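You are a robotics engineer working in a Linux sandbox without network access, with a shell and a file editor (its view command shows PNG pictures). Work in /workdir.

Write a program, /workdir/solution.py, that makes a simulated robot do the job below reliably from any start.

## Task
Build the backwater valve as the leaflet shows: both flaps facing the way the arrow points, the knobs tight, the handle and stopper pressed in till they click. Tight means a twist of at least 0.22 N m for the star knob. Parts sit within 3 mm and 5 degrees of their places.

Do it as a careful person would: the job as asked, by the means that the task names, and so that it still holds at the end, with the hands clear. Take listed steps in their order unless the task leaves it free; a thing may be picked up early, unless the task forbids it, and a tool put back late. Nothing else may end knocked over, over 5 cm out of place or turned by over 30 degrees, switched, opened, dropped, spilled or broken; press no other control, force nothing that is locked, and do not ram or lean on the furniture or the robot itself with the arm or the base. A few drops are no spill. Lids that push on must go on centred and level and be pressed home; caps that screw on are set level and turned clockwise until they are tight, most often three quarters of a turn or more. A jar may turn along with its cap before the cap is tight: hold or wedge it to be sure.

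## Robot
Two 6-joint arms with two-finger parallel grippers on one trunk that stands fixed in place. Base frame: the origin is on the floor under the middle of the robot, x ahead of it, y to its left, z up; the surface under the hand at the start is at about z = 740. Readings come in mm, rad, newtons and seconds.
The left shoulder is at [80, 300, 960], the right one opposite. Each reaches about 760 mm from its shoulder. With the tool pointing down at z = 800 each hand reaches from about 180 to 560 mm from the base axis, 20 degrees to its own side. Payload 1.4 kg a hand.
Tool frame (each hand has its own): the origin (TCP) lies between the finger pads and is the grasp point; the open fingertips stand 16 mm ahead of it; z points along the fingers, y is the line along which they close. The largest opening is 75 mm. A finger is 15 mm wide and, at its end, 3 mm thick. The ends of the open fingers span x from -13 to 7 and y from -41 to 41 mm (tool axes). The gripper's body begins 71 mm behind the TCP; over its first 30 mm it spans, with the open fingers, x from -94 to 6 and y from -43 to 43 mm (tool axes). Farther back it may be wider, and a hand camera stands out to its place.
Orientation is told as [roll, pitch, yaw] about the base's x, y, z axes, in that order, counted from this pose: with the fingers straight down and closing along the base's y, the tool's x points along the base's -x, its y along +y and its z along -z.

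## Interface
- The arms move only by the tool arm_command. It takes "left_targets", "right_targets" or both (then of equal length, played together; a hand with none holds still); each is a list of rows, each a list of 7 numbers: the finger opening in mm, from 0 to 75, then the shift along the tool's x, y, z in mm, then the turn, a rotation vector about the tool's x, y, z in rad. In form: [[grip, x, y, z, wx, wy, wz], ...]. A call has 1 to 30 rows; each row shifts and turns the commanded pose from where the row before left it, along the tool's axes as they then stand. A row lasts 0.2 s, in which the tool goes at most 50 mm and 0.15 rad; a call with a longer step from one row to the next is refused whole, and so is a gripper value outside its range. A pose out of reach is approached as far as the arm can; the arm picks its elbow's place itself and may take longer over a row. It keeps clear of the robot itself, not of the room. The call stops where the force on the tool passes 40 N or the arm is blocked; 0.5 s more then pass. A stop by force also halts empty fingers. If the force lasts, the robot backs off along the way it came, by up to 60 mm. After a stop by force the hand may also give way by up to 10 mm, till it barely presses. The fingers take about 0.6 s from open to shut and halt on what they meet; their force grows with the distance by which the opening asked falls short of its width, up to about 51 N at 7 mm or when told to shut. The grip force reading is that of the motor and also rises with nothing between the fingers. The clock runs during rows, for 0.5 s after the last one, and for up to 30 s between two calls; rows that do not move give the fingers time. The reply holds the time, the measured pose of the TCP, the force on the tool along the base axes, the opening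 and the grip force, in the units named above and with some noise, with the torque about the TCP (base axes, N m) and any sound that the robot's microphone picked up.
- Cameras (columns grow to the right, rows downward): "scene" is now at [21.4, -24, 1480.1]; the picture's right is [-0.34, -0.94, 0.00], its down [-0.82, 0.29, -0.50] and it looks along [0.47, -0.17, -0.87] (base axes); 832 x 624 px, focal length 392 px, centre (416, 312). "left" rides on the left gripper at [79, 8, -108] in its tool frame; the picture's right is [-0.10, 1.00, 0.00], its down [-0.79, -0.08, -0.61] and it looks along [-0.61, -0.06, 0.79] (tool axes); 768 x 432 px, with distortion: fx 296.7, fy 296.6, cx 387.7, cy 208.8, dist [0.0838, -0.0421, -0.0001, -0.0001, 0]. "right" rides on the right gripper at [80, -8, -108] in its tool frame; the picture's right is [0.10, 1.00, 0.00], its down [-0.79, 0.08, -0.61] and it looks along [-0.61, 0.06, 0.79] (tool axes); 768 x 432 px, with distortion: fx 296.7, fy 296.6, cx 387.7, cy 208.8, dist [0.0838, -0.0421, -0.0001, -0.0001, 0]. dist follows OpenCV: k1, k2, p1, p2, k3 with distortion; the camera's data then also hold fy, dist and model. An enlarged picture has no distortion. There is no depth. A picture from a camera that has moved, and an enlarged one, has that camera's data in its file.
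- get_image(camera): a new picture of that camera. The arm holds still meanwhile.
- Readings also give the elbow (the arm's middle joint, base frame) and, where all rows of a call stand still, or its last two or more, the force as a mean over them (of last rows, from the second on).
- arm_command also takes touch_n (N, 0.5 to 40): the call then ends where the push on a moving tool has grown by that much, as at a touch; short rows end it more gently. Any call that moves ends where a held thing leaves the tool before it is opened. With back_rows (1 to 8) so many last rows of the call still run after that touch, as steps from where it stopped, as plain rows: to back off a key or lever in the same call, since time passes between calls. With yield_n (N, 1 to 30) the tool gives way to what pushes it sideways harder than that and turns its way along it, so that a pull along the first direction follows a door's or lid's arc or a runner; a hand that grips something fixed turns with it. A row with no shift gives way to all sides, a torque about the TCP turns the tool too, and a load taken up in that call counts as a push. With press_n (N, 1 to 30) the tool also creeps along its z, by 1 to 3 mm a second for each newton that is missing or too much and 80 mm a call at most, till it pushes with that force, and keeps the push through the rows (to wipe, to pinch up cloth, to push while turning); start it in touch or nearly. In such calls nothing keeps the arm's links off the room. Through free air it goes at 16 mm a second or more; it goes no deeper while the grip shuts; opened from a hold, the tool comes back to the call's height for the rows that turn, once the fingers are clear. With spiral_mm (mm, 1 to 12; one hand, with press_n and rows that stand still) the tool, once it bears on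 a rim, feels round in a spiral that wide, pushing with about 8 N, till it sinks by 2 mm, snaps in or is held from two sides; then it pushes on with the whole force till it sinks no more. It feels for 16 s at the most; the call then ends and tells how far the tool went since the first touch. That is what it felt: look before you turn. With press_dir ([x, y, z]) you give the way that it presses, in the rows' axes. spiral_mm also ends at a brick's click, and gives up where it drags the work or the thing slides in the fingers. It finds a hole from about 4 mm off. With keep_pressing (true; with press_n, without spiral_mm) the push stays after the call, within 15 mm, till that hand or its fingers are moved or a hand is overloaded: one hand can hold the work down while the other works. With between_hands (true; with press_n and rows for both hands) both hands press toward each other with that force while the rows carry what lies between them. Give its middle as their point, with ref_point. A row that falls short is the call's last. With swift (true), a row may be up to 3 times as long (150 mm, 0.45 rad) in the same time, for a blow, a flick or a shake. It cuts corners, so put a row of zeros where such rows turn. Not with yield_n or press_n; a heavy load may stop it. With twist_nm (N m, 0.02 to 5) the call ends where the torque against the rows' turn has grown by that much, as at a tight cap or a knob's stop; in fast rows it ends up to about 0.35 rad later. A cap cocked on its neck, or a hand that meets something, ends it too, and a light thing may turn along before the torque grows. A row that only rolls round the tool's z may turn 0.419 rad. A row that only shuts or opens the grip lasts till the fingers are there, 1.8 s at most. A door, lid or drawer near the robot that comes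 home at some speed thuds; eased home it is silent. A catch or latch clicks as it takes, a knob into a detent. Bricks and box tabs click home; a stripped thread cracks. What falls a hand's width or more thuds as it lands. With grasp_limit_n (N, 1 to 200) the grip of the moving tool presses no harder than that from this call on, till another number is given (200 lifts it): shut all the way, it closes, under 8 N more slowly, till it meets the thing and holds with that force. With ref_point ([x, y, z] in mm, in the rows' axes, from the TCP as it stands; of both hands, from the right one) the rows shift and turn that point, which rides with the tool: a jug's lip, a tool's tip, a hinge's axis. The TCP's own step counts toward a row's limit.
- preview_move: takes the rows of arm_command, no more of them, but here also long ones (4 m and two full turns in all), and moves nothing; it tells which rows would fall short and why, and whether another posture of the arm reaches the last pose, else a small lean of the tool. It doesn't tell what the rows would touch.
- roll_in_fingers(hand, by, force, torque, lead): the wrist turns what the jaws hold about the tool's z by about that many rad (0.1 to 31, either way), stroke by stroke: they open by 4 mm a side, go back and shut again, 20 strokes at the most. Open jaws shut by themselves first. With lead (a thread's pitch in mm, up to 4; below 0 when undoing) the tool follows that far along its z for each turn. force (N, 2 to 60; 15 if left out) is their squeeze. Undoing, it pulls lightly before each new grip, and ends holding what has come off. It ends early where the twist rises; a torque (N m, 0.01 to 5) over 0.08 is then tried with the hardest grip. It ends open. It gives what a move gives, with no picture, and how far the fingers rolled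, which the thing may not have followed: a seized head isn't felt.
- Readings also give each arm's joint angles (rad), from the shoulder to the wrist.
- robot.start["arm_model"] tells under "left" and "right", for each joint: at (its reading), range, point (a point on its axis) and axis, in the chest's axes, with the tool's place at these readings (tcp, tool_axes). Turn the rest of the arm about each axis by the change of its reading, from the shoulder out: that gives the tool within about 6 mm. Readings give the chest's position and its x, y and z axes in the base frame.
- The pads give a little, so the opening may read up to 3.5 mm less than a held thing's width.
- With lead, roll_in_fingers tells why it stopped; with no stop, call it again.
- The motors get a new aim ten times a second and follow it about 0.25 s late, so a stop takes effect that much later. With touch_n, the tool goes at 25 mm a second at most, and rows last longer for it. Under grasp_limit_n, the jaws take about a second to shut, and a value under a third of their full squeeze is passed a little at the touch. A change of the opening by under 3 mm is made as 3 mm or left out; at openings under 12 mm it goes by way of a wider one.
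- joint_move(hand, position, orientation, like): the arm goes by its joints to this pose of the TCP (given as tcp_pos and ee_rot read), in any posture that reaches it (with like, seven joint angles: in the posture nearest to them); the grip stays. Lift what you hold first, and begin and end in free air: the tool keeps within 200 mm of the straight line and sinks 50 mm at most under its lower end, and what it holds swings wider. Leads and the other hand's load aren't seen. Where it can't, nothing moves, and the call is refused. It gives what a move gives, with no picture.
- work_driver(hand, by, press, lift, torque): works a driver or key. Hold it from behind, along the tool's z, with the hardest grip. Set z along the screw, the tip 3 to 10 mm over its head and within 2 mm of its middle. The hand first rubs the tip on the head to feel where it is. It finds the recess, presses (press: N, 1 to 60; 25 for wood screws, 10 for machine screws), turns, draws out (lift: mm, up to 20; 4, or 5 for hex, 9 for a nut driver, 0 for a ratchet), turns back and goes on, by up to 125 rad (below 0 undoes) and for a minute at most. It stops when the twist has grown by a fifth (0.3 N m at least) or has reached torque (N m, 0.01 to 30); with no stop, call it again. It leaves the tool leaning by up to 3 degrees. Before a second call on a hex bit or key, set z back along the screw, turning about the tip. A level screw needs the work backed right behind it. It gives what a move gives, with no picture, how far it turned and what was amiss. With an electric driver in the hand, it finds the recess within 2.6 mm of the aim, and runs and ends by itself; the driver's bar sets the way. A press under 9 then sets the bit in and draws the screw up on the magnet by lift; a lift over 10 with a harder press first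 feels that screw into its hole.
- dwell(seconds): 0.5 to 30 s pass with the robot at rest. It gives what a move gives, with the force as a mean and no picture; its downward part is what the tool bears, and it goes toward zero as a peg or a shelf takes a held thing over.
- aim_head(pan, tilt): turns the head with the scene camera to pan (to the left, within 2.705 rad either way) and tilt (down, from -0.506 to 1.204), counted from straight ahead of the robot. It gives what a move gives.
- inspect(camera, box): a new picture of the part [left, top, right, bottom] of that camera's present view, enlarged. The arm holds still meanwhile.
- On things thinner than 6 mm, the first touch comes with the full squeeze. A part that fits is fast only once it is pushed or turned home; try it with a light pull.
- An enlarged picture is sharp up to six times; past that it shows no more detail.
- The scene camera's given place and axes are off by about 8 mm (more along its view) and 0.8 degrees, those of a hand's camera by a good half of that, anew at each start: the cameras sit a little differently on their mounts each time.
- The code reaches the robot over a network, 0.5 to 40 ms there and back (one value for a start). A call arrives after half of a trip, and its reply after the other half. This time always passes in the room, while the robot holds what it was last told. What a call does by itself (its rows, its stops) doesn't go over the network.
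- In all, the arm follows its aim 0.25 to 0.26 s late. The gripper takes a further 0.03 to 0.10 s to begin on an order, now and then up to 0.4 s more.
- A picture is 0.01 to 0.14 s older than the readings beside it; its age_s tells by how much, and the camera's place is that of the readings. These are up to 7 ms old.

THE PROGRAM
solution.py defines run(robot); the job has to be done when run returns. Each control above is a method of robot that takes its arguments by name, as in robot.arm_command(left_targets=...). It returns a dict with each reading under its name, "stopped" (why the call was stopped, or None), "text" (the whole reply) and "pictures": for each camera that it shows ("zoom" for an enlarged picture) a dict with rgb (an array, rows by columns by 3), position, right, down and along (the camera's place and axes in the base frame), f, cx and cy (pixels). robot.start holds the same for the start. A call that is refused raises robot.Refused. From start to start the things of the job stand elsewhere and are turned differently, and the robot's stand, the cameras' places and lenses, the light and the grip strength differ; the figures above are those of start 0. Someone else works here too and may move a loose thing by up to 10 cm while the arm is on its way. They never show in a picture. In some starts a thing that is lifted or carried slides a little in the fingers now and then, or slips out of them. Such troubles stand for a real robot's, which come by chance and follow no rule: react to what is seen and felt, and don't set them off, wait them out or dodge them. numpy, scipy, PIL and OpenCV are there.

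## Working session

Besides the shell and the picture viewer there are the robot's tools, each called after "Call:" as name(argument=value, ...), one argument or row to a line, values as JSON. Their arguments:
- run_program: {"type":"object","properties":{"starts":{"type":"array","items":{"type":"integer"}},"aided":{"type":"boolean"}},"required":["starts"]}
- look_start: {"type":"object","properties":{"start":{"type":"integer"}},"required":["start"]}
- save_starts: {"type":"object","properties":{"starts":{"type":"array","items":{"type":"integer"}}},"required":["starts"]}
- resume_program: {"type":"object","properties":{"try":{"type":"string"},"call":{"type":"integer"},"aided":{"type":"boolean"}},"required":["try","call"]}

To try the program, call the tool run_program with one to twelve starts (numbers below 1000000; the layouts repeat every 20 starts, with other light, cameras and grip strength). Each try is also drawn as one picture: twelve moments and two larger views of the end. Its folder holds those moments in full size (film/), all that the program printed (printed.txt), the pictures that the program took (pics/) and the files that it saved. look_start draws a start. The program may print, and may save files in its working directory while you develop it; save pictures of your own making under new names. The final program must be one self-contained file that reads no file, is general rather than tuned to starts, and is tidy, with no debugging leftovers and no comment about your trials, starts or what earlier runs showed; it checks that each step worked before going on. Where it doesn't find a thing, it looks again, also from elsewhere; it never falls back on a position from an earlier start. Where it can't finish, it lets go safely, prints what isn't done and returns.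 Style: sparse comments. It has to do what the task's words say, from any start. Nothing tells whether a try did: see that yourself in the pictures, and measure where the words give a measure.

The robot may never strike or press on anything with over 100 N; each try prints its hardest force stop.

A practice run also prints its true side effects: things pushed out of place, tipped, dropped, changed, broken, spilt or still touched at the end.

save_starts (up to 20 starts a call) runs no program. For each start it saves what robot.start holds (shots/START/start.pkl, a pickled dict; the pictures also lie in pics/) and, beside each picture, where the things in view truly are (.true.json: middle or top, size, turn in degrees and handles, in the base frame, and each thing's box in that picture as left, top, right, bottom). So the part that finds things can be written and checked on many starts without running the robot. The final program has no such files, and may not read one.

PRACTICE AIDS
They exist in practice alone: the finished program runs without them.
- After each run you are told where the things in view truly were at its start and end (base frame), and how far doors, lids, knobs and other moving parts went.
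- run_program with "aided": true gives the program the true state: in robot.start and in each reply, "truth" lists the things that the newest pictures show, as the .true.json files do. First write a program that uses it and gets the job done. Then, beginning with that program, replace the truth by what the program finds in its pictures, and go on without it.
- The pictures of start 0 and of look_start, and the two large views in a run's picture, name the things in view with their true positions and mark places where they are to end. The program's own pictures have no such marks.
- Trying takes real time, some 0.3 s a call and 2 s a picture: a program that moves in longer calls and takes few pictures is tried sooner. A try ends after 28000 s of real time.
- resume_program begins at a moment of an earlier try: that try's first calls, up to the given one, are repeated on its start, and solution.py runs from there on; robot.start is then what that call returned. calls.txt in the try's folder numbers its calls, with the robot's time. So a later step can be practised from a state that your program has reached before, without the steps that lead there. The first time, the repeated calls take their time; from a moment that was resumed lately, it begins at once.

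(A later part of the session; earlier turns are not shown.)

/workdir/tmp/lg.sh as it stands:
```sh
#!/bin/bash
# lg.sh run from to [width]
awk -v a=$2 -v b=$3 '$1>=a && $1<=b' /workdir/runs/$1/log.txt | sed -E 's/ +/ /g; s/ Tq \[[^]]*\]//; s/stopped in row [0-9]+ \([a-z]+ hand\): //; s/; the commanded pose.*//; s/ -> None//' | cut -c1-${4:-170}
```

View /workdir/tmp/a.jpg

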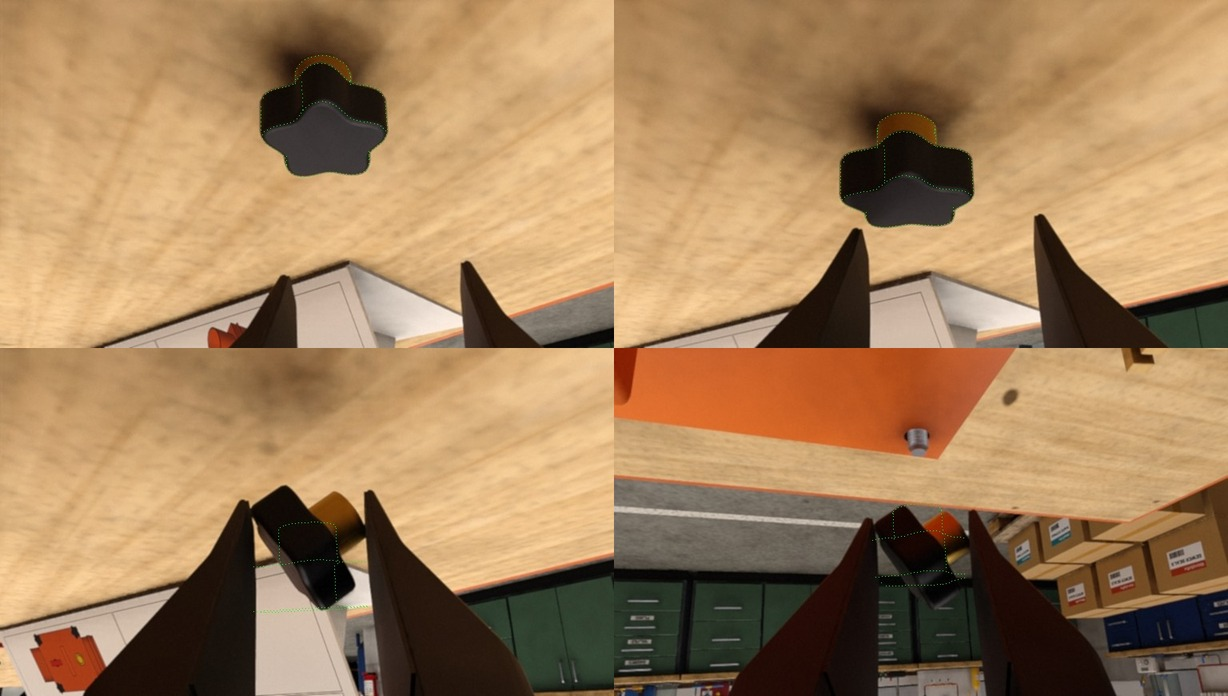

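```bash
cd /workdir && echo S18; tmp/lg.sh 025_start18 183 212 190 | grep -v "~ way\|guesses\|confirm\|set_by_valve\|^ *[0-9]* [0-9]*s gauge" | head -50; echo; for sh in GATE GASKET LID KNOB HANDLE STOPPER; do echo -n "$sh: "; cat runs/025_start{4,15,6,18}/log.txt runs/024*/log.txt runs/019_start2/log.txt | grep "~ regard $sh" | awk 'NR%2{printf "%s/%s ", $7,$9}' | sed 's/0\././g' | cut -c1-900; echo; done
```

```text
S18
 183 402s R travel [-1.2 -0.3 1.7 1.2 0. 0. ] | at [ 458.2 -427.9 201.1] lag [-1.2 -1.5 1.5] open 15.6 F [ 0. -0. 0.] 
 183 402s examine black gate <25.0,0.0,-132.0 y-0 t0> (0.70 0.01)
 184 402s ~ examine GATE sup 0.69 n 397 moved [-0.1 -0.4 0.2 -0. 0.3 -0.1]
 184 402s `examine -> True 
 184 402s === CHECKPOINT black gate done real 646s cpu 74s pics 66
 184 402s === STEP gasket
 184 402s locate gasket <0.0,0.0,0.0 y-0 t0> (1.50 0.01)
 184 402s scan scene (leaflet lid gasket knob 1 knob 2 knob 3 knob 4 handle)
 185 402s review . (leaflet lid gasket knob 1 knob 2 knob 3 knob 4 handle)
 185 402s ~ review LEAFLET sup 0.71 n 149 moved [ 1.8 -0.8 0.8 -0.3 0.2 -0.1]
 185 402s ~ review LID sup 0.76 n 216 moved [-0.9 1. -0. -0.1 -0. 0.2]
 185 402s ~ review GASKET sup 0.85 n 277 moved [-1.1 -0.3 -0.2 -0. -0.1 0. ]
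 185 402s ~ review KNOB sup 0.90 n 27 moved [-0.6 0.6 -0.1 -0. -0. -0.1]
 185 402s ~ review KNOB sup 0.84 n 26 moved [-0.2 0.2 -0. 0. -0. -0. ]
 185 402s ~ review KNOB sup 0.89 n 25 moved [-0.6 0.5 -0.1 -0. -0. 0. ]
 185 402s ~ review HANDLE sup 0.73 n 54 moved [-0.7 0. -0. 0. -0. 0.5]
 185 402s ~ review STOPPER sup 0.74 n 40 moved [-0.7 1.4 -0.1 -0. -0. 0. ]
 185 402s ~ review BLOCK sup 0.80 n 64 moved [ 0.1 0. 0. -0. -0. -0.9]
 185 402s search (lid gasket steel gate black gate knob 1 knob 2 knob 3 knob 4)
 185 402s `locate -> gasket 
 185 402s put gasket ((0 (<0.0,0.0,42.0 y-0 t0> <0.0,0.0,25.0 y-0 t0> <0.0,0.0,8.5 y-0 t0>)) (0 (<0.0,0.0,42.0 y180 t0> <0.0,0.0,25.0 y180 t0> <0.0,0.0,8.5 y180 t0>))) [..] 4
 185 402s PLAN gasket 0.2 cpu 0.1: (take right w28([96,0,1] 45)) put <0.0,0.0,8.5 y-0 t0>
 185 402s take gasket right w28([96,0,1] 45)
 185 402s grab gasket right w28([96,0,1] 45)
 186 404s R fingers 40 | at [ 457.7 -428.4 201.4] lag [-1.7 -1. 1.8] open 40.3 F [1. 0. 0.] 
 188 415s R travel <-223.4,-89.7,-68.4 y-72 t135> | at [-226.9 -94.1 -65.1] lag [-4.4 3.5 3.3] open 40.3 F [0. 0. 0.] 
 189 415s ~ spot GASKET sup 0.86 n 480 moved [-0.7 1.7 3.1 0.3 -0.1 0. ]
 189 415s spot right gasket (8 8 2.50 0.01 0.01 0.10) -> <-326.5,-89.7,-131.2 y18 t0> 
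 190 418s R glide <-229.3,-77.7,-98.1 y-72 t135> 60 touch_n=14 | at [-232.5 -82.3 -96.4] lag [-4.6 3.2 1.8] open 40.3 F [-2. -2. 0.] 
 191 419s R settle <-229.3,-77.7,-98.1 y-72 t135> 1.20 -> 0.50 | at [-229.5 -77.3 -97.8] lag [0.2 0.1 0.1] open 40.3 F [-0. 0. 0.] 
 192 419s ~ spot GASKET sup 0.78 n 552 moved [ 2.9 -1.1 -0.3 0.1 -0.1 -0.1]
 192 419s spot right gasket (8 8 2.50 0.01 0.01 0.10) -> <-325.5,-86.8,-131.5 y18 t0> 
 193 422s R glide <-231.3,-65.8,-121.6 y-72 t135> 25 touch_n=14 | at [-232.1 -65.9 -120.6] lag [-0. 0.8 1. ] open 40.3 F [0. 1. 1.] 
 193 422s R settle <-231.3,-65.8,-121.6 y-72 t135> 1.20 -> 1.01 | at [-232.1 -65.9 -120.6] lag [-0. 0.4 0.5] open 40.3 F [0. 1. 1.] 
 194 423s R fingers 0 | at [-232. -65.3 -121. ] lag [0.6 0.3 0.1] open 27.0 F [-2. -2. 0.] 
 194 423s clasp right gasket w28([96,0,1] 45) | at [-232. -65.3 -121. ] lag [0.6 0.3 0.1] open 27.0 F [-2. -2. 0.] 
 194 423s `grab -> True 
 195 424s STOPPED the held thing left the tool
 195 424s TEXT the held thing left the tool
 195 424s TROUBLE in glide : the gasket slipped out of the fingers
 195 424s TROUBLE in take : the gasket slipped out of the fingers
 195 424s TROUBLE in put : the gasket slipped out of the fingers
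 195 424s recover
 195 424s clear_off left
 195 424s clear_off right
 196 426s R fingers 14.00 | at [-231.9 -66.2 -97.9] lag [-0.4 0.2 -0.2] open 14.1 F [ 0. 0. -1.] 
 197 428s R glide <-227.8,-78.2,-76.3 y-71 t135> 40 | at [-227.9 -78.4 -79.1] lag [-0.2 0.1 -2.8] open 14.1 F [ 0. 0. -0.] 
 199 438s R travel [-1.2 -0.3 1.7 1.2 0. 0. ] | at [ 455.7 -428.6 200.3] lag [-1.9 1. 0.7] open 14.1 F [ 1. -1. 1.] 
 199 438s clear_off left
 199 438s clear_off right

GATE: .57/651 .63/458 .64/458 .57/426 .70/583 .78/458 .77/456 .72/424 .69/562 .72/438 .71/442 .00/0 .68/582 .70/577 .65/287 .57/286 .63/574 .68/575 .68/349 .59/343 .75/262 .64/154 .66/187 .66/190 .68/153 .00/0 .72/614 .72/614 .89/226 .72/148 .72/178 .72/178 .00/0 

GASKET: .66/432 .81/315 .82/314 .82/315 .82/303 .78/406 .76/363 .76/362 .75/364 .85/347 .69/241 .73/240 .76/241 .76/239 .77/226 .77/425 .79/328 .80/271 .80/272 .81/243 .65/498 .69/496 .70/260 .79/263 .79/263 .82/239 

LID: .78/567 .77/570 .77/337 .75/352 .75/351 .76/343 .68/356 .63/355 .65/354 .66/356 .64/341 .65/466 .68/311 .68/309 .69/311 .66/282 .84/504 .31/492 .72/304 .73/307 .74/308 .73/307 .74/307 .74/298 .69/343 .74/346 .72/372 .72/371 .70/367 .73/355 

KNOB: .78/115 .78/101 .80/100 .80/99 .81/98 .63/126 .68/108 .70/110 .70/109 .76/117 .78/100 .77/100 .77/103 .78/119 .77/100 .79/99 .80/97 .75/123 .72/109 .74/108 .73/109 .67/124 .83/108 .82/110 .82/111 .79/128 .84/127 .77/118 .80/100 .79/103 .81/103 .81/101 .77/114 .78/100 .78/100 .78/100 .74/131 .81/100 .79/99 .79/99 .79/101 .81/100 .86/126 .81/104 .78/99 .78/99 .71/100 .70/97 .74/85 .73/84 .57/124 .76/109 .78/108 .79/108 .78/122 .70/107 .65/108 .65/109 .68/112 .76/127 .80/101 .78/101 .86/101 .86/100 .86/99 .82/127 .86/97 .79/101 .80/100 .85/100 .85/97 .86/97 .85/97 .77/98 .73/99 .80/99 .74/96 .84/98 .86/97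 .88/92 .82/126 .81/127 .82/127 .82/128 .78/96 .87/99 .79/98 .79/101 .82/100 .77/127 .81/102 .80/102 .80/104 .83/104 .79/104 .74/124 .72/108 .72/108 .69/108 .69/125 .77/108 .73/106 .76/104 

HANDLE: .70/248 .78/241 .70/247 .65/185 .65/187 .00/0 .64/235 .67/239 .66/241 .67/195 .69/206 .66/208 .70/162 .54/236 .64/232 .65/241 .69/177 .71/179 .72/180 .93/31 .67/244 .64/249 .70/237 .72/188 .00/0 .00/0 .00/0 .00/0 .64/242 .68/229 .65/259 .69/188 .73/182 .73/182 .73/162 .72/185 .73/165 

STOPPER: .70/180 .69/141 .71/139 .70/138 .75/112 .73/175 .78/152 .79/150 .83/131 .69/180 .72/141 .69/144 .70/141 .70/115 .72/167 .77/132 .69/128 .76/104 .68/174 .69/134 .70/133 .67/135 .72/104 
```

```bash
cd /workdir && ls && wc -l src/*.py && cat b.sh build.sh tmp/ed.py tmp/ld.py tmp/lg.sh
```

```text
__pycache__
b.sh
build.sh
dv.py
mont.py
pics
runs
shots
solution.py
src
src_ctx3
start0
tmp
   319 src/act.py
   382 src/arm.py
   165 src/dev.py
    53 src/dev0.py
   179 src/geo.py
    55 src/hand.py
   297 src/job.py
   148 src/parts.py
   275 src/plan.py
   298 src/sur.py
   420 src/vis.py
  2591 total
#!/bin/bash
# dev build; optional extra file
/workdir/build.sh "geo vis parts hand arm sur plan act job dev" $1
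#!/bin/bash
# build.sh "mods" [extra file]
cd /workdir; : > solution.py
for m in $1; do cat src/$m.py >> solution.py; done
[ -n "$2" ] && cat $2 >> solution.py
python3 -m py_compile solution.py && wc -l solution.py
class Ed:
    def __init__(s,name): s.p=f'/workdir/src/{name}.py';s.s=open(s.p).read()
    def __call__(s,a,b):
        assert s.s.count(a)==1,(s.p,s.s.count(a),a)
        s.s=s.s.replace(a,b);open(s.p,'w').write(s.s);return s
    def between(s,a,b,new):
        i=s.s.index(a);j=s.s.index(b,i+1);s.s=s.s[:i]+new+s.s[j:];open(s.p,'w').write(s.s);return s
import os,sys;os.environ['MODS']='geo vis parts hand arm sur plan act job'
exec(open('/workdir/dv.py').read());exec(open('/workdir/src/dev.py').read())
DEV['file']=open('/dev/null','w')
class R0: start=None; Refused=Exception
def state(path):
    c=restore(R0,path); DEV['cell']=None; return c
note=lambda *a,**k:None
#!/bin/bash
# lg.sh run from to [width]
awk -v a=$2 -v b=$3 '$1>=a && $1<=b' /workdir/runs/$1/log.txt | sed -E 's/ +/ /g; s/ Tq \[[^]]*\]//; s/stopped in row [0-9]+ \([a-z]+ hand\): //; s/; the commanded pose.*//; s/ -> None//' | cut -c1-${4:-170}
```

```bash
cd /workdir && cat src/geo.py src/vis.py
```

```text
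import collections
import contextlib
import copy
import functools
import itertools
import math

import cv2
import numpy as np
from scipy import ndimage
from scipy.spatial import ConvexHull
from scipy.spatial.transform import Rotation

# ---------------------------------------------------------------- geometry (mm, rad)

UP = np.array([0.0, 0.0, 1.0])
DOWN_POSE = np.diag([-1.0, 1.0, -1.0])
rad, deg, inv = math.radians, math.degrees, np.linalg.inv


def vec(*a):
    return np.array(a, float)


def unit(v):
    return v / max(np.linalg.norm(v), 1e-12)


def wrap(a, period=2 * math.pi):
    return (a + period / 2) % period - period / 2


def rot(w):
    return cv2.Rodrigues(np.asarray(w, float).reshape(3, 1))[0]


def rotvec(R):
    return Rotation.from_matrix(np.array(R[:3, :3])).as_rotvec()


def rx(a):
    c, s = math.cos(a), math.sin(a)
    return np.array([[1, 0, 0], [0, c, -s], [0, s, c]])


def ry(a):
    c, s = math.cos(a), math.sin(a)
    return np.array([[c, 0, s], [0, 1, 0], [-s, 0, c]])


def rz(a):
    c, s = math.cos(a), math.sin(a)
    return np.array([[c, -s, 0], [s, c, 0], [0, 0, 1]])


def pose(p=(0, 0, 0), R=None):
    T = np.eye(4)
    T[:3, 3] = p
    if R is not None:
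        T[:3, :3] = R
    return T


def apply(T, P):
    return np.asarray(P, float) @ T[:3, :3].T + T[:3, 3]


def shifted(T, d):
    T = T.copy()
    T[..., :3, 3] += d
    return T


def turned(T, R, about):
    return pose(about + R @ (T[:3, 3] - about), R @ T[:3, :3])


def twisted(T, x, centre):
    return shifted(turned(T, rot(x[3:]), centre), x[:3])


def twist_between(A, B, centre):
    """The x with which twisted(A, x, centre) is B."""
    D = B @ inv(A)
    return np.r_[apply(D, centre) - centre, rotvec(D)]


def yaw_of(T):
    return math.atan2(T[1, 0], T[0, 0])


def tilt_of(T):
    return math.acos(min(1.0, max(-1.0, T[2, 2])))


def gap(A, B):
    return np.linalg.norm(A[:3, 3] - B[:3, 3]), np.linalg.norm(rotvec(A[:3, :3].T @ B[:3, :3]))


def blend(A, B, s):
    return pose(A[:3, 3] + s * (B[:3, 3] - A[:3, 3]), A[:3, :3] @ rot(s * rotvec(A[:3, :3].T @ B[:3, :3])))


def tool_axes(yaw, lean=0.0, side=0.0):
    """Fingers down, leaning forward by lean and to the left by side, then turned by yaw."""
    return rz(yaw) @ ry(-lean) @ rx(side) @ DOWN_POSE


# ---------------------------------------------------------------- arm kinematics

UPPER, FORE, WRIST, FORE_BEND = 264.0, 252.25, 74.0, 0.2402
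WRIST_IN_TOOL = vec(-44.0, 0.0, -166.3)


class Kinematics:
    """Joints: heading, shoulder, elbow, wrist pitch, wrist yaw (0 straight), roll; signs as on the right arm."""

    def __init__(self, start, hand):
        model = start["arm_model"][hand]
        points = np.array(model["point"])
        self.base = vec(points[0, 0], points[0, 1], points[1, 2] + start["chest position"][2])
        self.offset = float(np.linalg.norm(points[1, :2] - points[0, :2]))
        self.sign = 1.0 if hand == "right" else -1.0
        limits = np.array(model["range"])
        ends = np.array([self.from_reading(limits[:, k]) for k in (0, 1)])
        self.low, self.high = ends.min(0), ends.max(0)
        self.low[2] = FORE_BEND

    def from_reading(self, a):
        s = self.sign
        return vec(s * a[0], a[1], a[3], a[4], s * (a[5] - math.pi / 2), s * a[6])

    def margin(self, q):
        """In rad; a tenth also stands for 10 mm short of the full stretch."""
        stretch = (UPPER + FORE) / 800 * (q[..., 2] - FORE_BEND) ** 2
        return np.minimum(np.minimum(q - self.low, self.high - q).min(-1), stretch)

    def chain(self, q):
        """Shoulder, elbow, wrist pitch and wrist points, and the tool's pose."""
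        H = rz(q[0])
        pts = [self.base + H[:, 0] * self.offset]
        for length, a in ((UPPER, q[1]), (FORE, q[1] + q[2] - FORE_BEND), (WRIST, q[1] + q[2] + q[3])):
            pts.append(pts[-1] + H @ vec(math.sin(a), 0, math.cos(a)) * length)
        R = H @ ry(q[1] + q[2] + q[3]) @ rx(q[4]) @ rz(q[5])
        return np.array(pts), pose(pts[-1] - R @ WRIST_IN_TOOL, R)

    def forward(self, q):
        return self.chain(q)[1]

    def solve(self, T):
        """Joints for tool poses, and how far (rad) they stay from their limits; below 0 when out of reach."""
        R = T[..., :3, :3]
        x, y, z = np.moveaxis(T[..., :3, 3] + R @ WRIST_IN_TOOL - self.base, -1, 0)
        heading = np.arctan2(y, x)
        c, s = np.cos(heading), np.sin(heading)
        across = c[..., None] * R[..., 1, :] - s[..., None] * R[..., 0, :]
        pitch = np.arctan2(c * R[..., 0, 2] + s * R[..., 1, 2], R[..., 2, 2]) % (2 * math.pi)
        r, z = np.hypot(x, y) - self.offset - WRIST * np.sin(pitch), z - WRIST * np.cos(pitch)
        d = np.hypot(r, z)
        bend = np.arccos(np.clip((d * d - UPPER ** 2 - FORE ** 2) / (2 * UPPER * FORE), -1, 1))
        shoulder = np.arctan2(r, z) - np.arctan2(FORE * np.sin(bend), UPPER + FORE * np.cos(bend))
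        q = np.stack([heading, shoulder, bend + FORE_BEND, wrap(pitch - shoulder - bend - FORE_BEND),
                      -np.arcsin(np.clip(across[..., 2], -1, 1)), np.arctan2(across[..., 0], across[..., 1])], -1)
        return q, np.where(d > UPPER + FORE, (UPPER + FORE - d) / 100, self.margin(q))

    def levers(self, q, point):
        """How a point of the tool moves (mm) per rad of each joint."""
        return np.array([apply(self.forward(q + d), point) - apply(self.forward(q - d), point) for d in np.eye(6) / 2000]) * 1000

    def load(self, q):
        """Rough torques (N m) that the arm's own weight puts on its joints."""
        pts, T = self.chain(q)
        at = np.array([*(pts[:-1] + pts[1:]) / 2, pts[3], apply(T, (-40, 0, -100))])
        weight = vec(13.7, 9.8, 4.4, 3.9, 6.9) / 1000
        carried, moment = np.cumsum(weight[::-1])[::-1], np.cumsum((at * weight[:, None])[::-1], 0)[::-1]
        arm = moment - pts[[0, 1, 2, 3, 3]] * carried[:, None]
        across = vec(-math.sin(q[0]), math.cos(q[0]), 0)
        axes = np.array([across, across, across, T[:3, :3] @ rz(-q[5])[:, 0], T[:3, 2]])
        return np.r_[0.0, axes[:, 1] * arm[:, 0] - axes[:, 0] * arm[:, 1]]


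# ---------------------------------------------------------------- shapes

class Shape:
    """A thing as convex solids (for sight lines and clearance) and the edges that a camera can see on it."""

    def __init__(self):
        self.solids, self.corners, self.lines, self.tubes = [], [], [], []

    def hull(self, points, frame=None):
        p = np.asarray(points, float) if frame is None else apply(frame, points)
        self.solids.append(np.unique(ConvexHull(p).equations.round(6), axis=0))
        self.corners.append(p)
        return self

    def solid(self, outline, z0, z1, frame=None):
        return self.hull([(x, y, z) for x, y in outline for z in (z0, z1)], frame)

    def path(self, points, frame=None, closed=False):
        p = np.asarray(points, float) if frame is None else apply(frame, points)
        self.lines += list(zip(p, np.roll(p, -1, 0)))[:len(p) - (not closed)]
        return self

    def loop(self, outline, z, frame=None):
        return self.path(np.c_[outline, np.full(len(outline), z)], frame, True)

    def box(self, x0, x1, y0, y1, z0, z1, edges=True):
        o = rectangle(x0, x1, y0, y1)
        if edges:
            self.loop(o, z0).loop(o, z1)
            for x, y in o:
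                self.path([(x, y, z0), (x, y, z1)])
        return self.solid(o, z0, z1)

    def ring(self, x, y, r, z, frame=None):
        return self.loop(circle(x, y, r * 1.002, 40), z, frame)

    def drum(self, x, y, r, z0, z1, frame=None, rings=(0, 1), sides=True):
        for k in rings:
            self.ring(x, y, r, (z0, z1)[k], frame)
        if sides:
            ends = np.array([(x, y, z0), (x, y, z1)], float)
            self.tubes.append((*(ends if frame is None else apply(frame, ends)), r))
        return self.solid(circle(x, y, r, 12), z0, z1, frame)

    def add(self, other, T=np.eye(4), edges=True):
        self.solids += [s @ inv(T) for s in other.solids]
        self.corners += [apply(T, p) for p in other.corners]
        if edges:
            self.lines += [(apply(T, a), apply(T, b)) for a, b in other.lines]
            self.tubes += [(apply(T, a), apply(T, b), r) for a, b, r in other.tubes]
        return self

    def planes(self):
        return np.concatenate(self.solids), np.cumsum([0] + [len(s) for s in self.solids[:-1]])

    def cloud(self):
        """Points about a centimetre apart all over the surface."""
        points = list(self.corners)
        for p in self.corners:
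            for tri in p[ConvexHull(p).simplices]:
                n = int(np.linalg.norm(tri - np.roll(tri, 1, 0), axis=1).max() / 6) + 1
                points.append(np.array([(i, j, n - i - j) for i in range(n + 1) for j in range(n + 1 - i)]) @ tri / n)
        points, corners = np.concatenate(points), sum(map(len, self.corners))
        points = points[np.union1d(np.unique(np.floor(points / 12), axis=0, return_index=True)[1], range(corners))]
        return points[self.distance(points) > -1]

    def bounds(self):
        p = np.concatenate(self.corners)
        return p.min(0), p.max(0)

    def distance(self, P):
        planes, first = self.planes
        return np.maximum.reduceat(P @ planes[:, :3].T + planes[:, 3], first, axis=1).min(1)

    def clearance(self, P, radius=0.0, within=60.0):
        low, high = self.bounds
        near = np.maximum(low - P, P - high).max(1) < within + radius
        return min(within, (self.distance(P[near]) - (radius * np.ones(len(P)))[near]).min()) if near.any() else within

    def hides(self, P, eye, grow=-0.4):
        hidden = np.zeros(len(P), bool)
        if not self.solids:
            return hidden
        low, high = self.bounds
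        rays = P - eye
        near = (np.linalg.norm(np.cross(rays, (low + high) / 2 - eye), axis=1)
                < (np.linalg.norm(high - low) / 2 + 8) * np.linalg.norm(rays, axis=1))
        if near.any():
            planes, first = self.planes
            a = P[near] @ planes[:, :3].T + (planes[:, 3] - grow)
            slope = planes[:, :3] @ eye + (planes[:, 3] - grow) - a
            slope[np.abs(slope) < 1e-9] = 1e-9
            t = -a / slope
            enter = np.maximum.reduceat(np.where(slope < 0, t, 0.0), first, axis=1)
            leave = np.minimum.reduceat(np.where(slope > 0, t, 1.0), first, axis=1)
            hidden[near] = (np.maximum(enter, 0) < np.minimum(leave, 1)).any(1)
        return hidden

    def segments(self, eye):
        lines = list(self.lines)
        for a, b, r in self.tubes:
            axis = unit(b - a)
            v = eye - a - axis * ((eye - a) @ axis)
            c = r / np.linalg.norm(v)
            if c < 1:
                for s in (-1, 1):
                    o = r * (c * unit(v) + s * math.sqrt(1 - c * c) * np.cross(axis, unit(v)))
                    lines.append((a + o, b + o))
        return np.array(lines)

    def samples(self, eye, step):
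        """Points and directions along the edges seen from eye, step apart in angle."""
        L = self.segments(eye)
        D = L[:, 1] - L[:, 0]
        ray = L.mean(1) - eye
        total = np.r_[0, np.cumsum(np.linalg.norm(np.cross(D, ray), axis=1) / (ray * ray).sum(1) + 1e-9)]
        at = np.arange(step / 2, total[-1], max(step, total[-1] / 2500))
        k = np.searchsorted(total, at) - 1
        P = L[k, 0] + D[k] * ((at - total[k]) / (total[k + 1] - total[k]))[:, None]
        seen = ~self.hides(P, eye)
        return P[seen], (D / np.linalg.norm(D, axis=1)[:, None])[k][seen]


def rectangle(x0, x1, y0, y1):
    return np.array([(x0, y0), (x1, y0), (x1, y1), (x0, y1)], float)


def circle(x, y, r, n):
    a = np.arange(n) * 2 * math.pi / n
    return np.c_[x + r * np.cos(a), y + r * np.sin(a)]


# ---------------------------------------------------------------- pictures and edge fitting

AT_REST = (10, 10, 0.4, 0.004, 0.004, 0.1)


def camera_pose(picture):
    u, _, vt = np.linalg.svd(np.c_[picture["right"], picture["down"], picture["along"]])
    return pose(picture["position"], u @ vt)


def colour_masks(rgb):
    """The parts' colours, told against the wood of the bench."""
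    c, wood = np.log(cv2.GaussianBlur(rgb.astype(np.float32), (0, 0), 0.8) + 12), vec(0.18, 0.34, 5.4)
    tint = np.stack([c[..., 0] - c[..., 1], c[..., 1] - c[..., 2], c.max(2)], -1)
    near = (np.abs(tint - wood) < (0.13, 0.17, 0.3)).all(2)
    redder, yellower, lighter = np.moveaxis(tint - (np.median(tint[near], 0) if near.mean() > 0.02 else wood), 2, 0)
    wood = (np.abs(redder) < 0.12) & (np.abs(yellower) < 0.15) & (lighter > -0.45)
    return {"wood": wood, "other": ~wood,
            "dark": (redder < 0.25) & (lighter < -0.55) & (yellower < np.clip(-0.4 - 0.55 * lighter, -0.1, 0.3)),
            "red": (redder > 0.4) & (yellower < 0.45 * redder - 0.22) & (lighter > -1.1),
            "orange": (redder > 0.12) & (yellower > -0.25) & (yellower < redder + 0.3) & ((lighter > -0.35) | (redder > 0.45)),
            "yellow": (yellower > np.maximum(0.3, 2 * redder + 0.2)) & (lighter > -0.8),
            "white": (yellower < -0.13) & (redder < 0.02) & (lighter > -0.4)}


def patches(mask, opening=3):
    """The pixels of each connected patch."""
    labels = ndimage.label(cv2.morphologyEx(mask.astype(np.uint8), cv2.MORPH_OPEN, np.ones((opening, opening))))[0]
    return [(np.argwhere(labels[box] == k + 1) + [s.start for s in box])[:, ::-1] for k, box in enumerate(ndimage.find_objects(labels))]


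class View:
    """A picture without distortion, the camera's pose, and what stands in the way."""

    def __init__(self, picture, T=None):
        self.T = camera_pose(picture) if T is None else T
        self.f, self.c = float(picture["f"]), vec(picture["cx"], picture["cy"]) - 0.5
        self.rgb = np.ascontiguousarray(picture["rgb"])
        self.size = vec(*self.rgb.shape[1::-1])
        if picture.get("dist") is not None:
            K = np.array([[self.f, 0, self.c[0]], [0, picture["fy"], self.c[1]], [0, 0, 1]])
            self.rgb = cv2.undistort(self.rgb, K, np.array(picture["dist"], float), None, K * [[1], [1], [1]])
            self.free = cv2.undistort(np.full(self.rgb.shape[:2], 255, np.uint8), K, np.array(picture["dist"], float)) > 250
        else:
            self.free = np.ones(self.rgb.shape[:2], bool)
        tone = np.log(cv2.GaussianBlur(self.rgb.astype(np.float32), (0, 0), 0.8) + 25.0)
        self.tone = (tone @ np.array([[0.5, 0.9, 0.5], [0.5, -0.9, 0.5], [0.3, 0, -1.0]])).astype(np.float32)
        self.blocks, self.maps = {}, {}

    def without(self, *names):
        view = copy.copy(self)
        view.blocks = {name: block for name, block in self.blocks.items() if name not in names}
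        return view

    def project(self, P):
        Q = apply(inv(self.T), P)
        return self.c + self.f * Q[..., :2] / np.maximum(Q[..., 2:], 1e-3)

    def ray(self, uv):
        uv = np.asarray(uv, float)
        return np.concatenate([(uv - self.c) / self.f, np.ones(uv.shape[:-1] + (1,))], -1) @ self.T[:3, :3].T

    def on_plane(self, uv, z):
        d = self.ray(uv)
        return self.T[:3, 3] + d * (z - self.T[2, 3]) / d[..., 2:]

    def inside(self, uv, border=3):
        return ((uv > border) & (uv < self.size - 1 - border)).all(-1)

    def sees(self, P):
        uv = self.project(P)
        ok = self.inside(uv) & (apply(inv(self.T), P)[:, 2] > 15)
        ok[ok] = self.free[uv[ok, 1].astype(int), uv[ok, 0].astype(int)]
        for shape, T, grow in self.blocks.values():
            ok[ok] = ~shape.hides(apply(inv(T), P[ok]), apply(inv(T), self.T[:3, 3]), grow)
        return ok

    def edges_of(self, shape, T, spacing=5.0):
        P, D = shape.samples(apply(inv(T), self.T[:3, 3]), spacing / self.f)
        W = apply(T, P)
        ok = self.sees(W)
        P, W, D = P[ok], W[ok], D[ok] @ T[:3, :3].T
        uv = self.project(W)
        along = self.project(W + 0.1 * D) - uv
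        along /= np.linalg.norm(along, axis=1)[:, None] + 1e-12
        return P, uv, along[:, ::-1] * (1, -1)

    def pixels(self, point, mm):
        return mm * self.f / np.linalg.norm(point - self.T[:3, 3])

    def doubt(self, W):
        """Variance (px) to give each edge point for the errors that neighbouring points share."""
        return len(W) / 30 * (0.1 + self.pixels(W.mean(0), 0.15) ** 2)

    def information(self, shape, T, centre):
        """What this view would tell about the shape's pose."""
        P, _, normal = self.edges_of(shape, T, 4.0)
        if len(P) < 12:
            return np.zeros((6, 6))
        J = jacobian(self, apply(T, P), normal, centre)
        return J.T @ J / (1 + self.doubt(apply(T, P)))

    def pick(self, image, uv):
        m = uv.astype(np.float32)
        return cv2.remap(image, m[..., 0], m[..., 1], cv2.INTER_LINEAR, borderMode=cv2.BORDER_REPLICATE)

    def nearness(self, radius):
        """For eight directions, at half size: how strong an edge of that direction lies within about radius pixels."""
        if 0 not in self.maps:
            gx, gy = (cv2.Sobel(self.tone, cv2.CV_32F, k, 1 - k, ksize=3) / 4 for k in (1, 0))
            c, s = (cv2.GaussianBlur(m.sum(2), (0, 0), 1.2) for m in (gx * gx - gy * gy, 2 * gx * gy))
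            size, angle = strength(1.2 * np.sqrt(np.hypot(c, s))), np.arctan2(s, c) / 2
            self.maps[0] = [cv2.dilate(size * (np.abs(wrap(angle - k * math.pi / 8, math.pi)) < 0.3), np.ones((2, 2)), anchor=(0, 0))[::2, ::2]
                            for k in range(8)]
        if radius not in self.maps:
            disc = cv2.getStructuringElement(cv2.MORPH_ELLIPSE, (radius // 3 * 2 + 1,) * 2)
            maps = [cv2.GaussianBlur(cv2.dilate(m, disc), (0, 0), radius / 4) for m in self.maps[0]]
            self.maps[radius] = np.array([m - 0.7 * cv2.GaussianBlur(m, (0, 0), 2 * radius) for m in maps])
        return self.maps[radius]

    def colour(self, name):
        if name not in self.maps:
            self.maps.update(colour_masks(self.rgb))
        return self.maps[name]

    def share(self, shape, T, colour):
        """How much of the shape is in sight, and how much of that has this colour."""
        W = apply(T, shape.cloud)
        seen = self.sees(W)
        u, v = self.project(W[seen]).round().astype(int).T
        return seen.mean(), cv2.dilate(self.colour(colour).astype(np.uint8), np.ones((5, 5)))[v, u].sum() / max(len(u), 1)

    def floor(self, z):
        """Where every fourth pixel meets this level, and whether nothing known hides that point."""
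        uv = np.stack(np.meshgrid(*(np.arange(1.5, n, 4) for n in self.size)), -1)
        W, seen = self.on_plane(uv, z), self.ray(uv)[..., 2] < -0.05
        seen[seen] = self.sees(W[seen])
        return W, seen

    def whole(self, mask):
        return cv2.resize(mask.astype(np.uint8), None, fx=4, fy=4, interpolation=cv2.INTER_NEAREST)[:int(self.size[1]), :int(self.size[0])] > 0

    def contrast(self, uv, normal, reach):
        """Colour change across each edge point, at whole pixel offsets from -reach to reach."""
        line = uv[:, None] + normal[:, None] * np.arange(-reach - 1, reach + 2)[None, :, None]
        side = (normal[:, ::-1] * (1, -1))[:, None]
        tone = sum(self.pick(self.tone, line + side * s) for s in (-1.5, 0, 1.5)) / 3
        return np.linalg.norm(tone[:, 2:] - tone[:, :-2], axis=2)


def strength(g):
    return g * g / (g * g + 0.1 ** 2)


def jacobian(view, W, normal, centre):
    R = view.T[:3, :3]
    Q = (W - view.T[:3, 3]) @ R
    g = (np.c_[normal, -(normal * Q[:, :2]).sum(1) / Q[:, 2]] * (view.f / Q[:, 2:])) @ R.T
    return np.c_[g, np.cross(W - centre, g)]


class Fit:
    def __init__(self, T, support=0.0, count=0, info=np.zeros((6, 6)), centre=np.zeros(3)):
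        self.T, self.support, self.count, self.info, self.centre = T, support, count, info, centre

    def spread(self):
        """Covariance (mm, rad) of the pose about its centre."""
        return np.linalg.inv(self.info + np.diag([1e-4] * 3 + [1.0] * 3))


def stiffness(sizes, R=np.eye(3)):
    """The information matrix for errors of these sizes along and about the axes R; a matrix stays as it is."""
    A, sizes = np.kron(np.eye(2), R), np.asarray(sizes, float)
    return sizes if sizes.ndim == 2 else A @ np.diag(1 / sizes ** 2) @ A.T


def fit_edges(shape, T, views, loose, reach=12, centre=None, prior=None, spacing=5.0):
    """Moves the shape till its edges lie on those in the views; loose is how far it may be off from the prior."""
    centre = T[:3, 3].copy() if centre is None else centre
    prior = T if prior is None else prior
    stiff, anchor = stiffness(loose), apply(inv(T), centre)
    for width in [r for r in (40, 28, 18, 12, 8, 5, 3) if r <= reach] + [3]:
        found = []
        for view in views:
            P, uv, normal = view.edges_of(shape, T, spacing)
            if len(P):
                g = view.contrast(uv, normal, width + 1)
                a, b, c = g[:, :-2], g[:, 1:-1], g[:, 2:]
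                score = np.where((b >= a) & (b > c), strength(b) * np.sqrt(b / (g.max(1, keepdims=True) + 1e-6)), 0)
                at = np.arange(-width, width + 1) + np.clip(0.5 * (a - c) / np.minimum(a - 2 * b + c, -1e-6), -0.5, 0.5)
                found.append((view, P, normal, (uv * normal).sum(1)[:, None] + at, score))
        if sum(len(f[1]) for f in found) < 12:
            return Fit(T)
        for sigma in width * vec(0.7, 0.5, 0.35, 0.25):
            centre = apply(T, anchor)
            info, pull, good = np.zeros((6, 6)), np.zeros(6), []
            for view, P, normal, at, score in found:
                W = apply(T, P)
                off = at - (view.project(W) * normal).sum(1)[:, None]
                like = score * np.exp(-0.5 * (off / sigma) ** 2)
                w = like / (like.sum(1, keepdims=True) + 0.1) / (4 * sigma * sigma + view.doubt(W))
                J = jacobian(view, W, normal, centre)
                info += J.T @ (J * w.sum(1)[:, None])
                pull += J.T @ (w * off).sum(1)
                good.append((score * np.exp(-0.5 * (off / 1.5) ** 2)).max(1))
            T = twisted(T, np.linalg.solve(info + stiff, pull + stiff @ twist_between(T, prior, centre)), centre)
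    good = np.concatenate(good)
    return Fit(T, float(good.mean()), len(good), info, centre)


def edge_score(maps, u, v, normal):
    direction = np.round(np.arctan2(normal[:, 1], normal[:, 0]) * 8 / math.pi).astype(int) % 8
    u, v = (np.clip(c / 2 + 0.25, 0, n - 1).astype(int) for c, n in ((u, maps.shape[2]), (v, maps.shape[1])))
    return maps[direction, v, u].mean(-1)


def likely_poses(shape, T, view, stiff, centre, keep):
    """Twists of the shape, within what stiff allows, that bring its edges near those in the picture."""
    P, uv, normal = view.edges_of(shape, T, 5.0)
    if len(P) < 12:
        return []
    pick, rng = np.linspace(0, len(P) - 1, min(len(P), 160)).astype(int), np.random.default_rng(0)
    W, uv, normal = apply(T, P[pick]), uv[pick], normal[pick]
    Ju, Jv, J = (jacobian(view, W, n, centre) for n in (np.tile((1.0, 0), (len(W), 1)), np.tile((0, 1.0), (len(W), 1)), normal))
    metric, spread = J.T @ J / len(J), np.linalg.inv(stiff)
    sizes = np.sqrt(np.abs(np.linalg.eigvals(spread @ metric)))
    radius = next((r for r in (2, 3, 4, 6, 8, 12) if np.prod(np.maximum(2.5 * sizes / r, 1)) < 500), 16)

    def scores(x):
        return edge_score(view.nearness(radius), uv[:, 0] + x @ Ju.T, uv[:, 1] + x @ Jv.T, normal) - 0.004 * ((x @ stiff) * x).sum(-1)

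    def distinct(x, count):
        x, chosen = x[np.argsort(-scores(x))[:400]], []
        while len(x) and len(chosen) < count:
            chosen.append(x[0])
            x = x[(((x - x[0]) @ metric) * (x - x[0])).sum(1) > 1.5 * radius ** 2]
        return np.array(chosen)

    x = distinct(np.r_[np.zeros((1, 6)), 1.25 * rng.normal(size=(5000, 6)) @ np.linalg.cholesky(spread).T], 16)
    for radius in [r for r in (16, 12, 8, 6, 4, 3, 3, 2) if r <= radius]:
        near = x[:, None] + rng.normal(size=(len(x), 100, 6)) @ np.linalg.cholesky(np.linalg.inv(2 * stiff + 4 * metric / radius ** 2)).T
        near[:, 0] = x
        x = near[np.arange(len(x)), scores(near).argmax(1)]
    return distinct(x, keep)


def find_edges(shape, T, views, loose, centre=None, keep=3, spacing=5.0):
    """The best of the fits that begin at the likely poses in the first view."""
    centre, stiff = apply(T, sum(shape.bounds) / 2) if centre is None else centre, stiffness(loose)
    fits = [fit_edges(shape, twisted(T, x, centre), views, stiff, 8, centre + x[:3], T, spacing)
            for x in likely_poses(shape, T, views[0], stiff, centre, keep)]

    def merit(fit):
        x = twist_between(T, fit.T, centre)
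        return fit.support - 0.004 * x @ stiff @ x

    return max(fits, key=merit, default=Fit(T, centre=centre))


def sweep(shape, rests, view, seen, centre, radius, keep=5):
    """Tries a shape's rests at all turns and places within the radius, against the pixels seen; returns the best fits."""
    size, scale = np.linalg.norm((shape.bounds[1] - shape.bounds[0])[:2]) / 2, view.pixels(centre, 1.0)
    reach = next((r for r in (2, 3, 4, 6, 8, 12) if 11 * r > max(radius, 0.8 * size) * scale), 16)
    step, bare = reach / scale, view.without(*view.blocks)
    grid = vec(*itertools.product(range(-30, 31), range(-30, 31), [0])) * step
    grid, maps, found = grid[np.linalg.norm(grid, axis=1) <= radius + step / 2], view.nearness(reach) * seen[::2, ::2], []
    facing = math.atan2(*(centre - view.T[:3, 3])[1::-1]) - math.pi / 2
    middle = sum(shape.bounds) / 2
    for rest, period in rests:
        under = view.on_plane(view.project(centre), apply(rest, middle)[2]) * (1, 1, 0)
        for yaw in np.linspace(-period / 2, period / 2, int(period * size / step / 1.2) + 1, endpoint=False):
            T = pose(under, rz(facing + yaw)) @ rest
            P, _, normal = bare.edges_of(shape, T, 3.0)
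            if len(P) > 11:
                some = np.linspace(0, len(P) - 1, min(len(P), 120)).astype(int)
                score = edge_score(maps, *np.moveaxis(view.project(apply(T, P[some]) + grid[:, None]), 2, 0), normal[some])
                found.append((score.max(), shifted(T, grid[score.argmax()])))
    chosen, corners = [], np.concatenate(shape.corners)
    for _, T in sorted(found, key=lambda f: -f[0]):
        if len(chosen) < keep and all(np.abs(apply(T, corners) - apply(other, corners)).max() > 2.5 * step for other in chosen):
            chosen.append(T)
    fits = [fit_edges(shape, T, [view], AT_REST, min(12, 2 * reach), apply(T, middle), spacing=3) for T in chosen]
    return sorted(fits, key=lambda fit: -fit.support)
```

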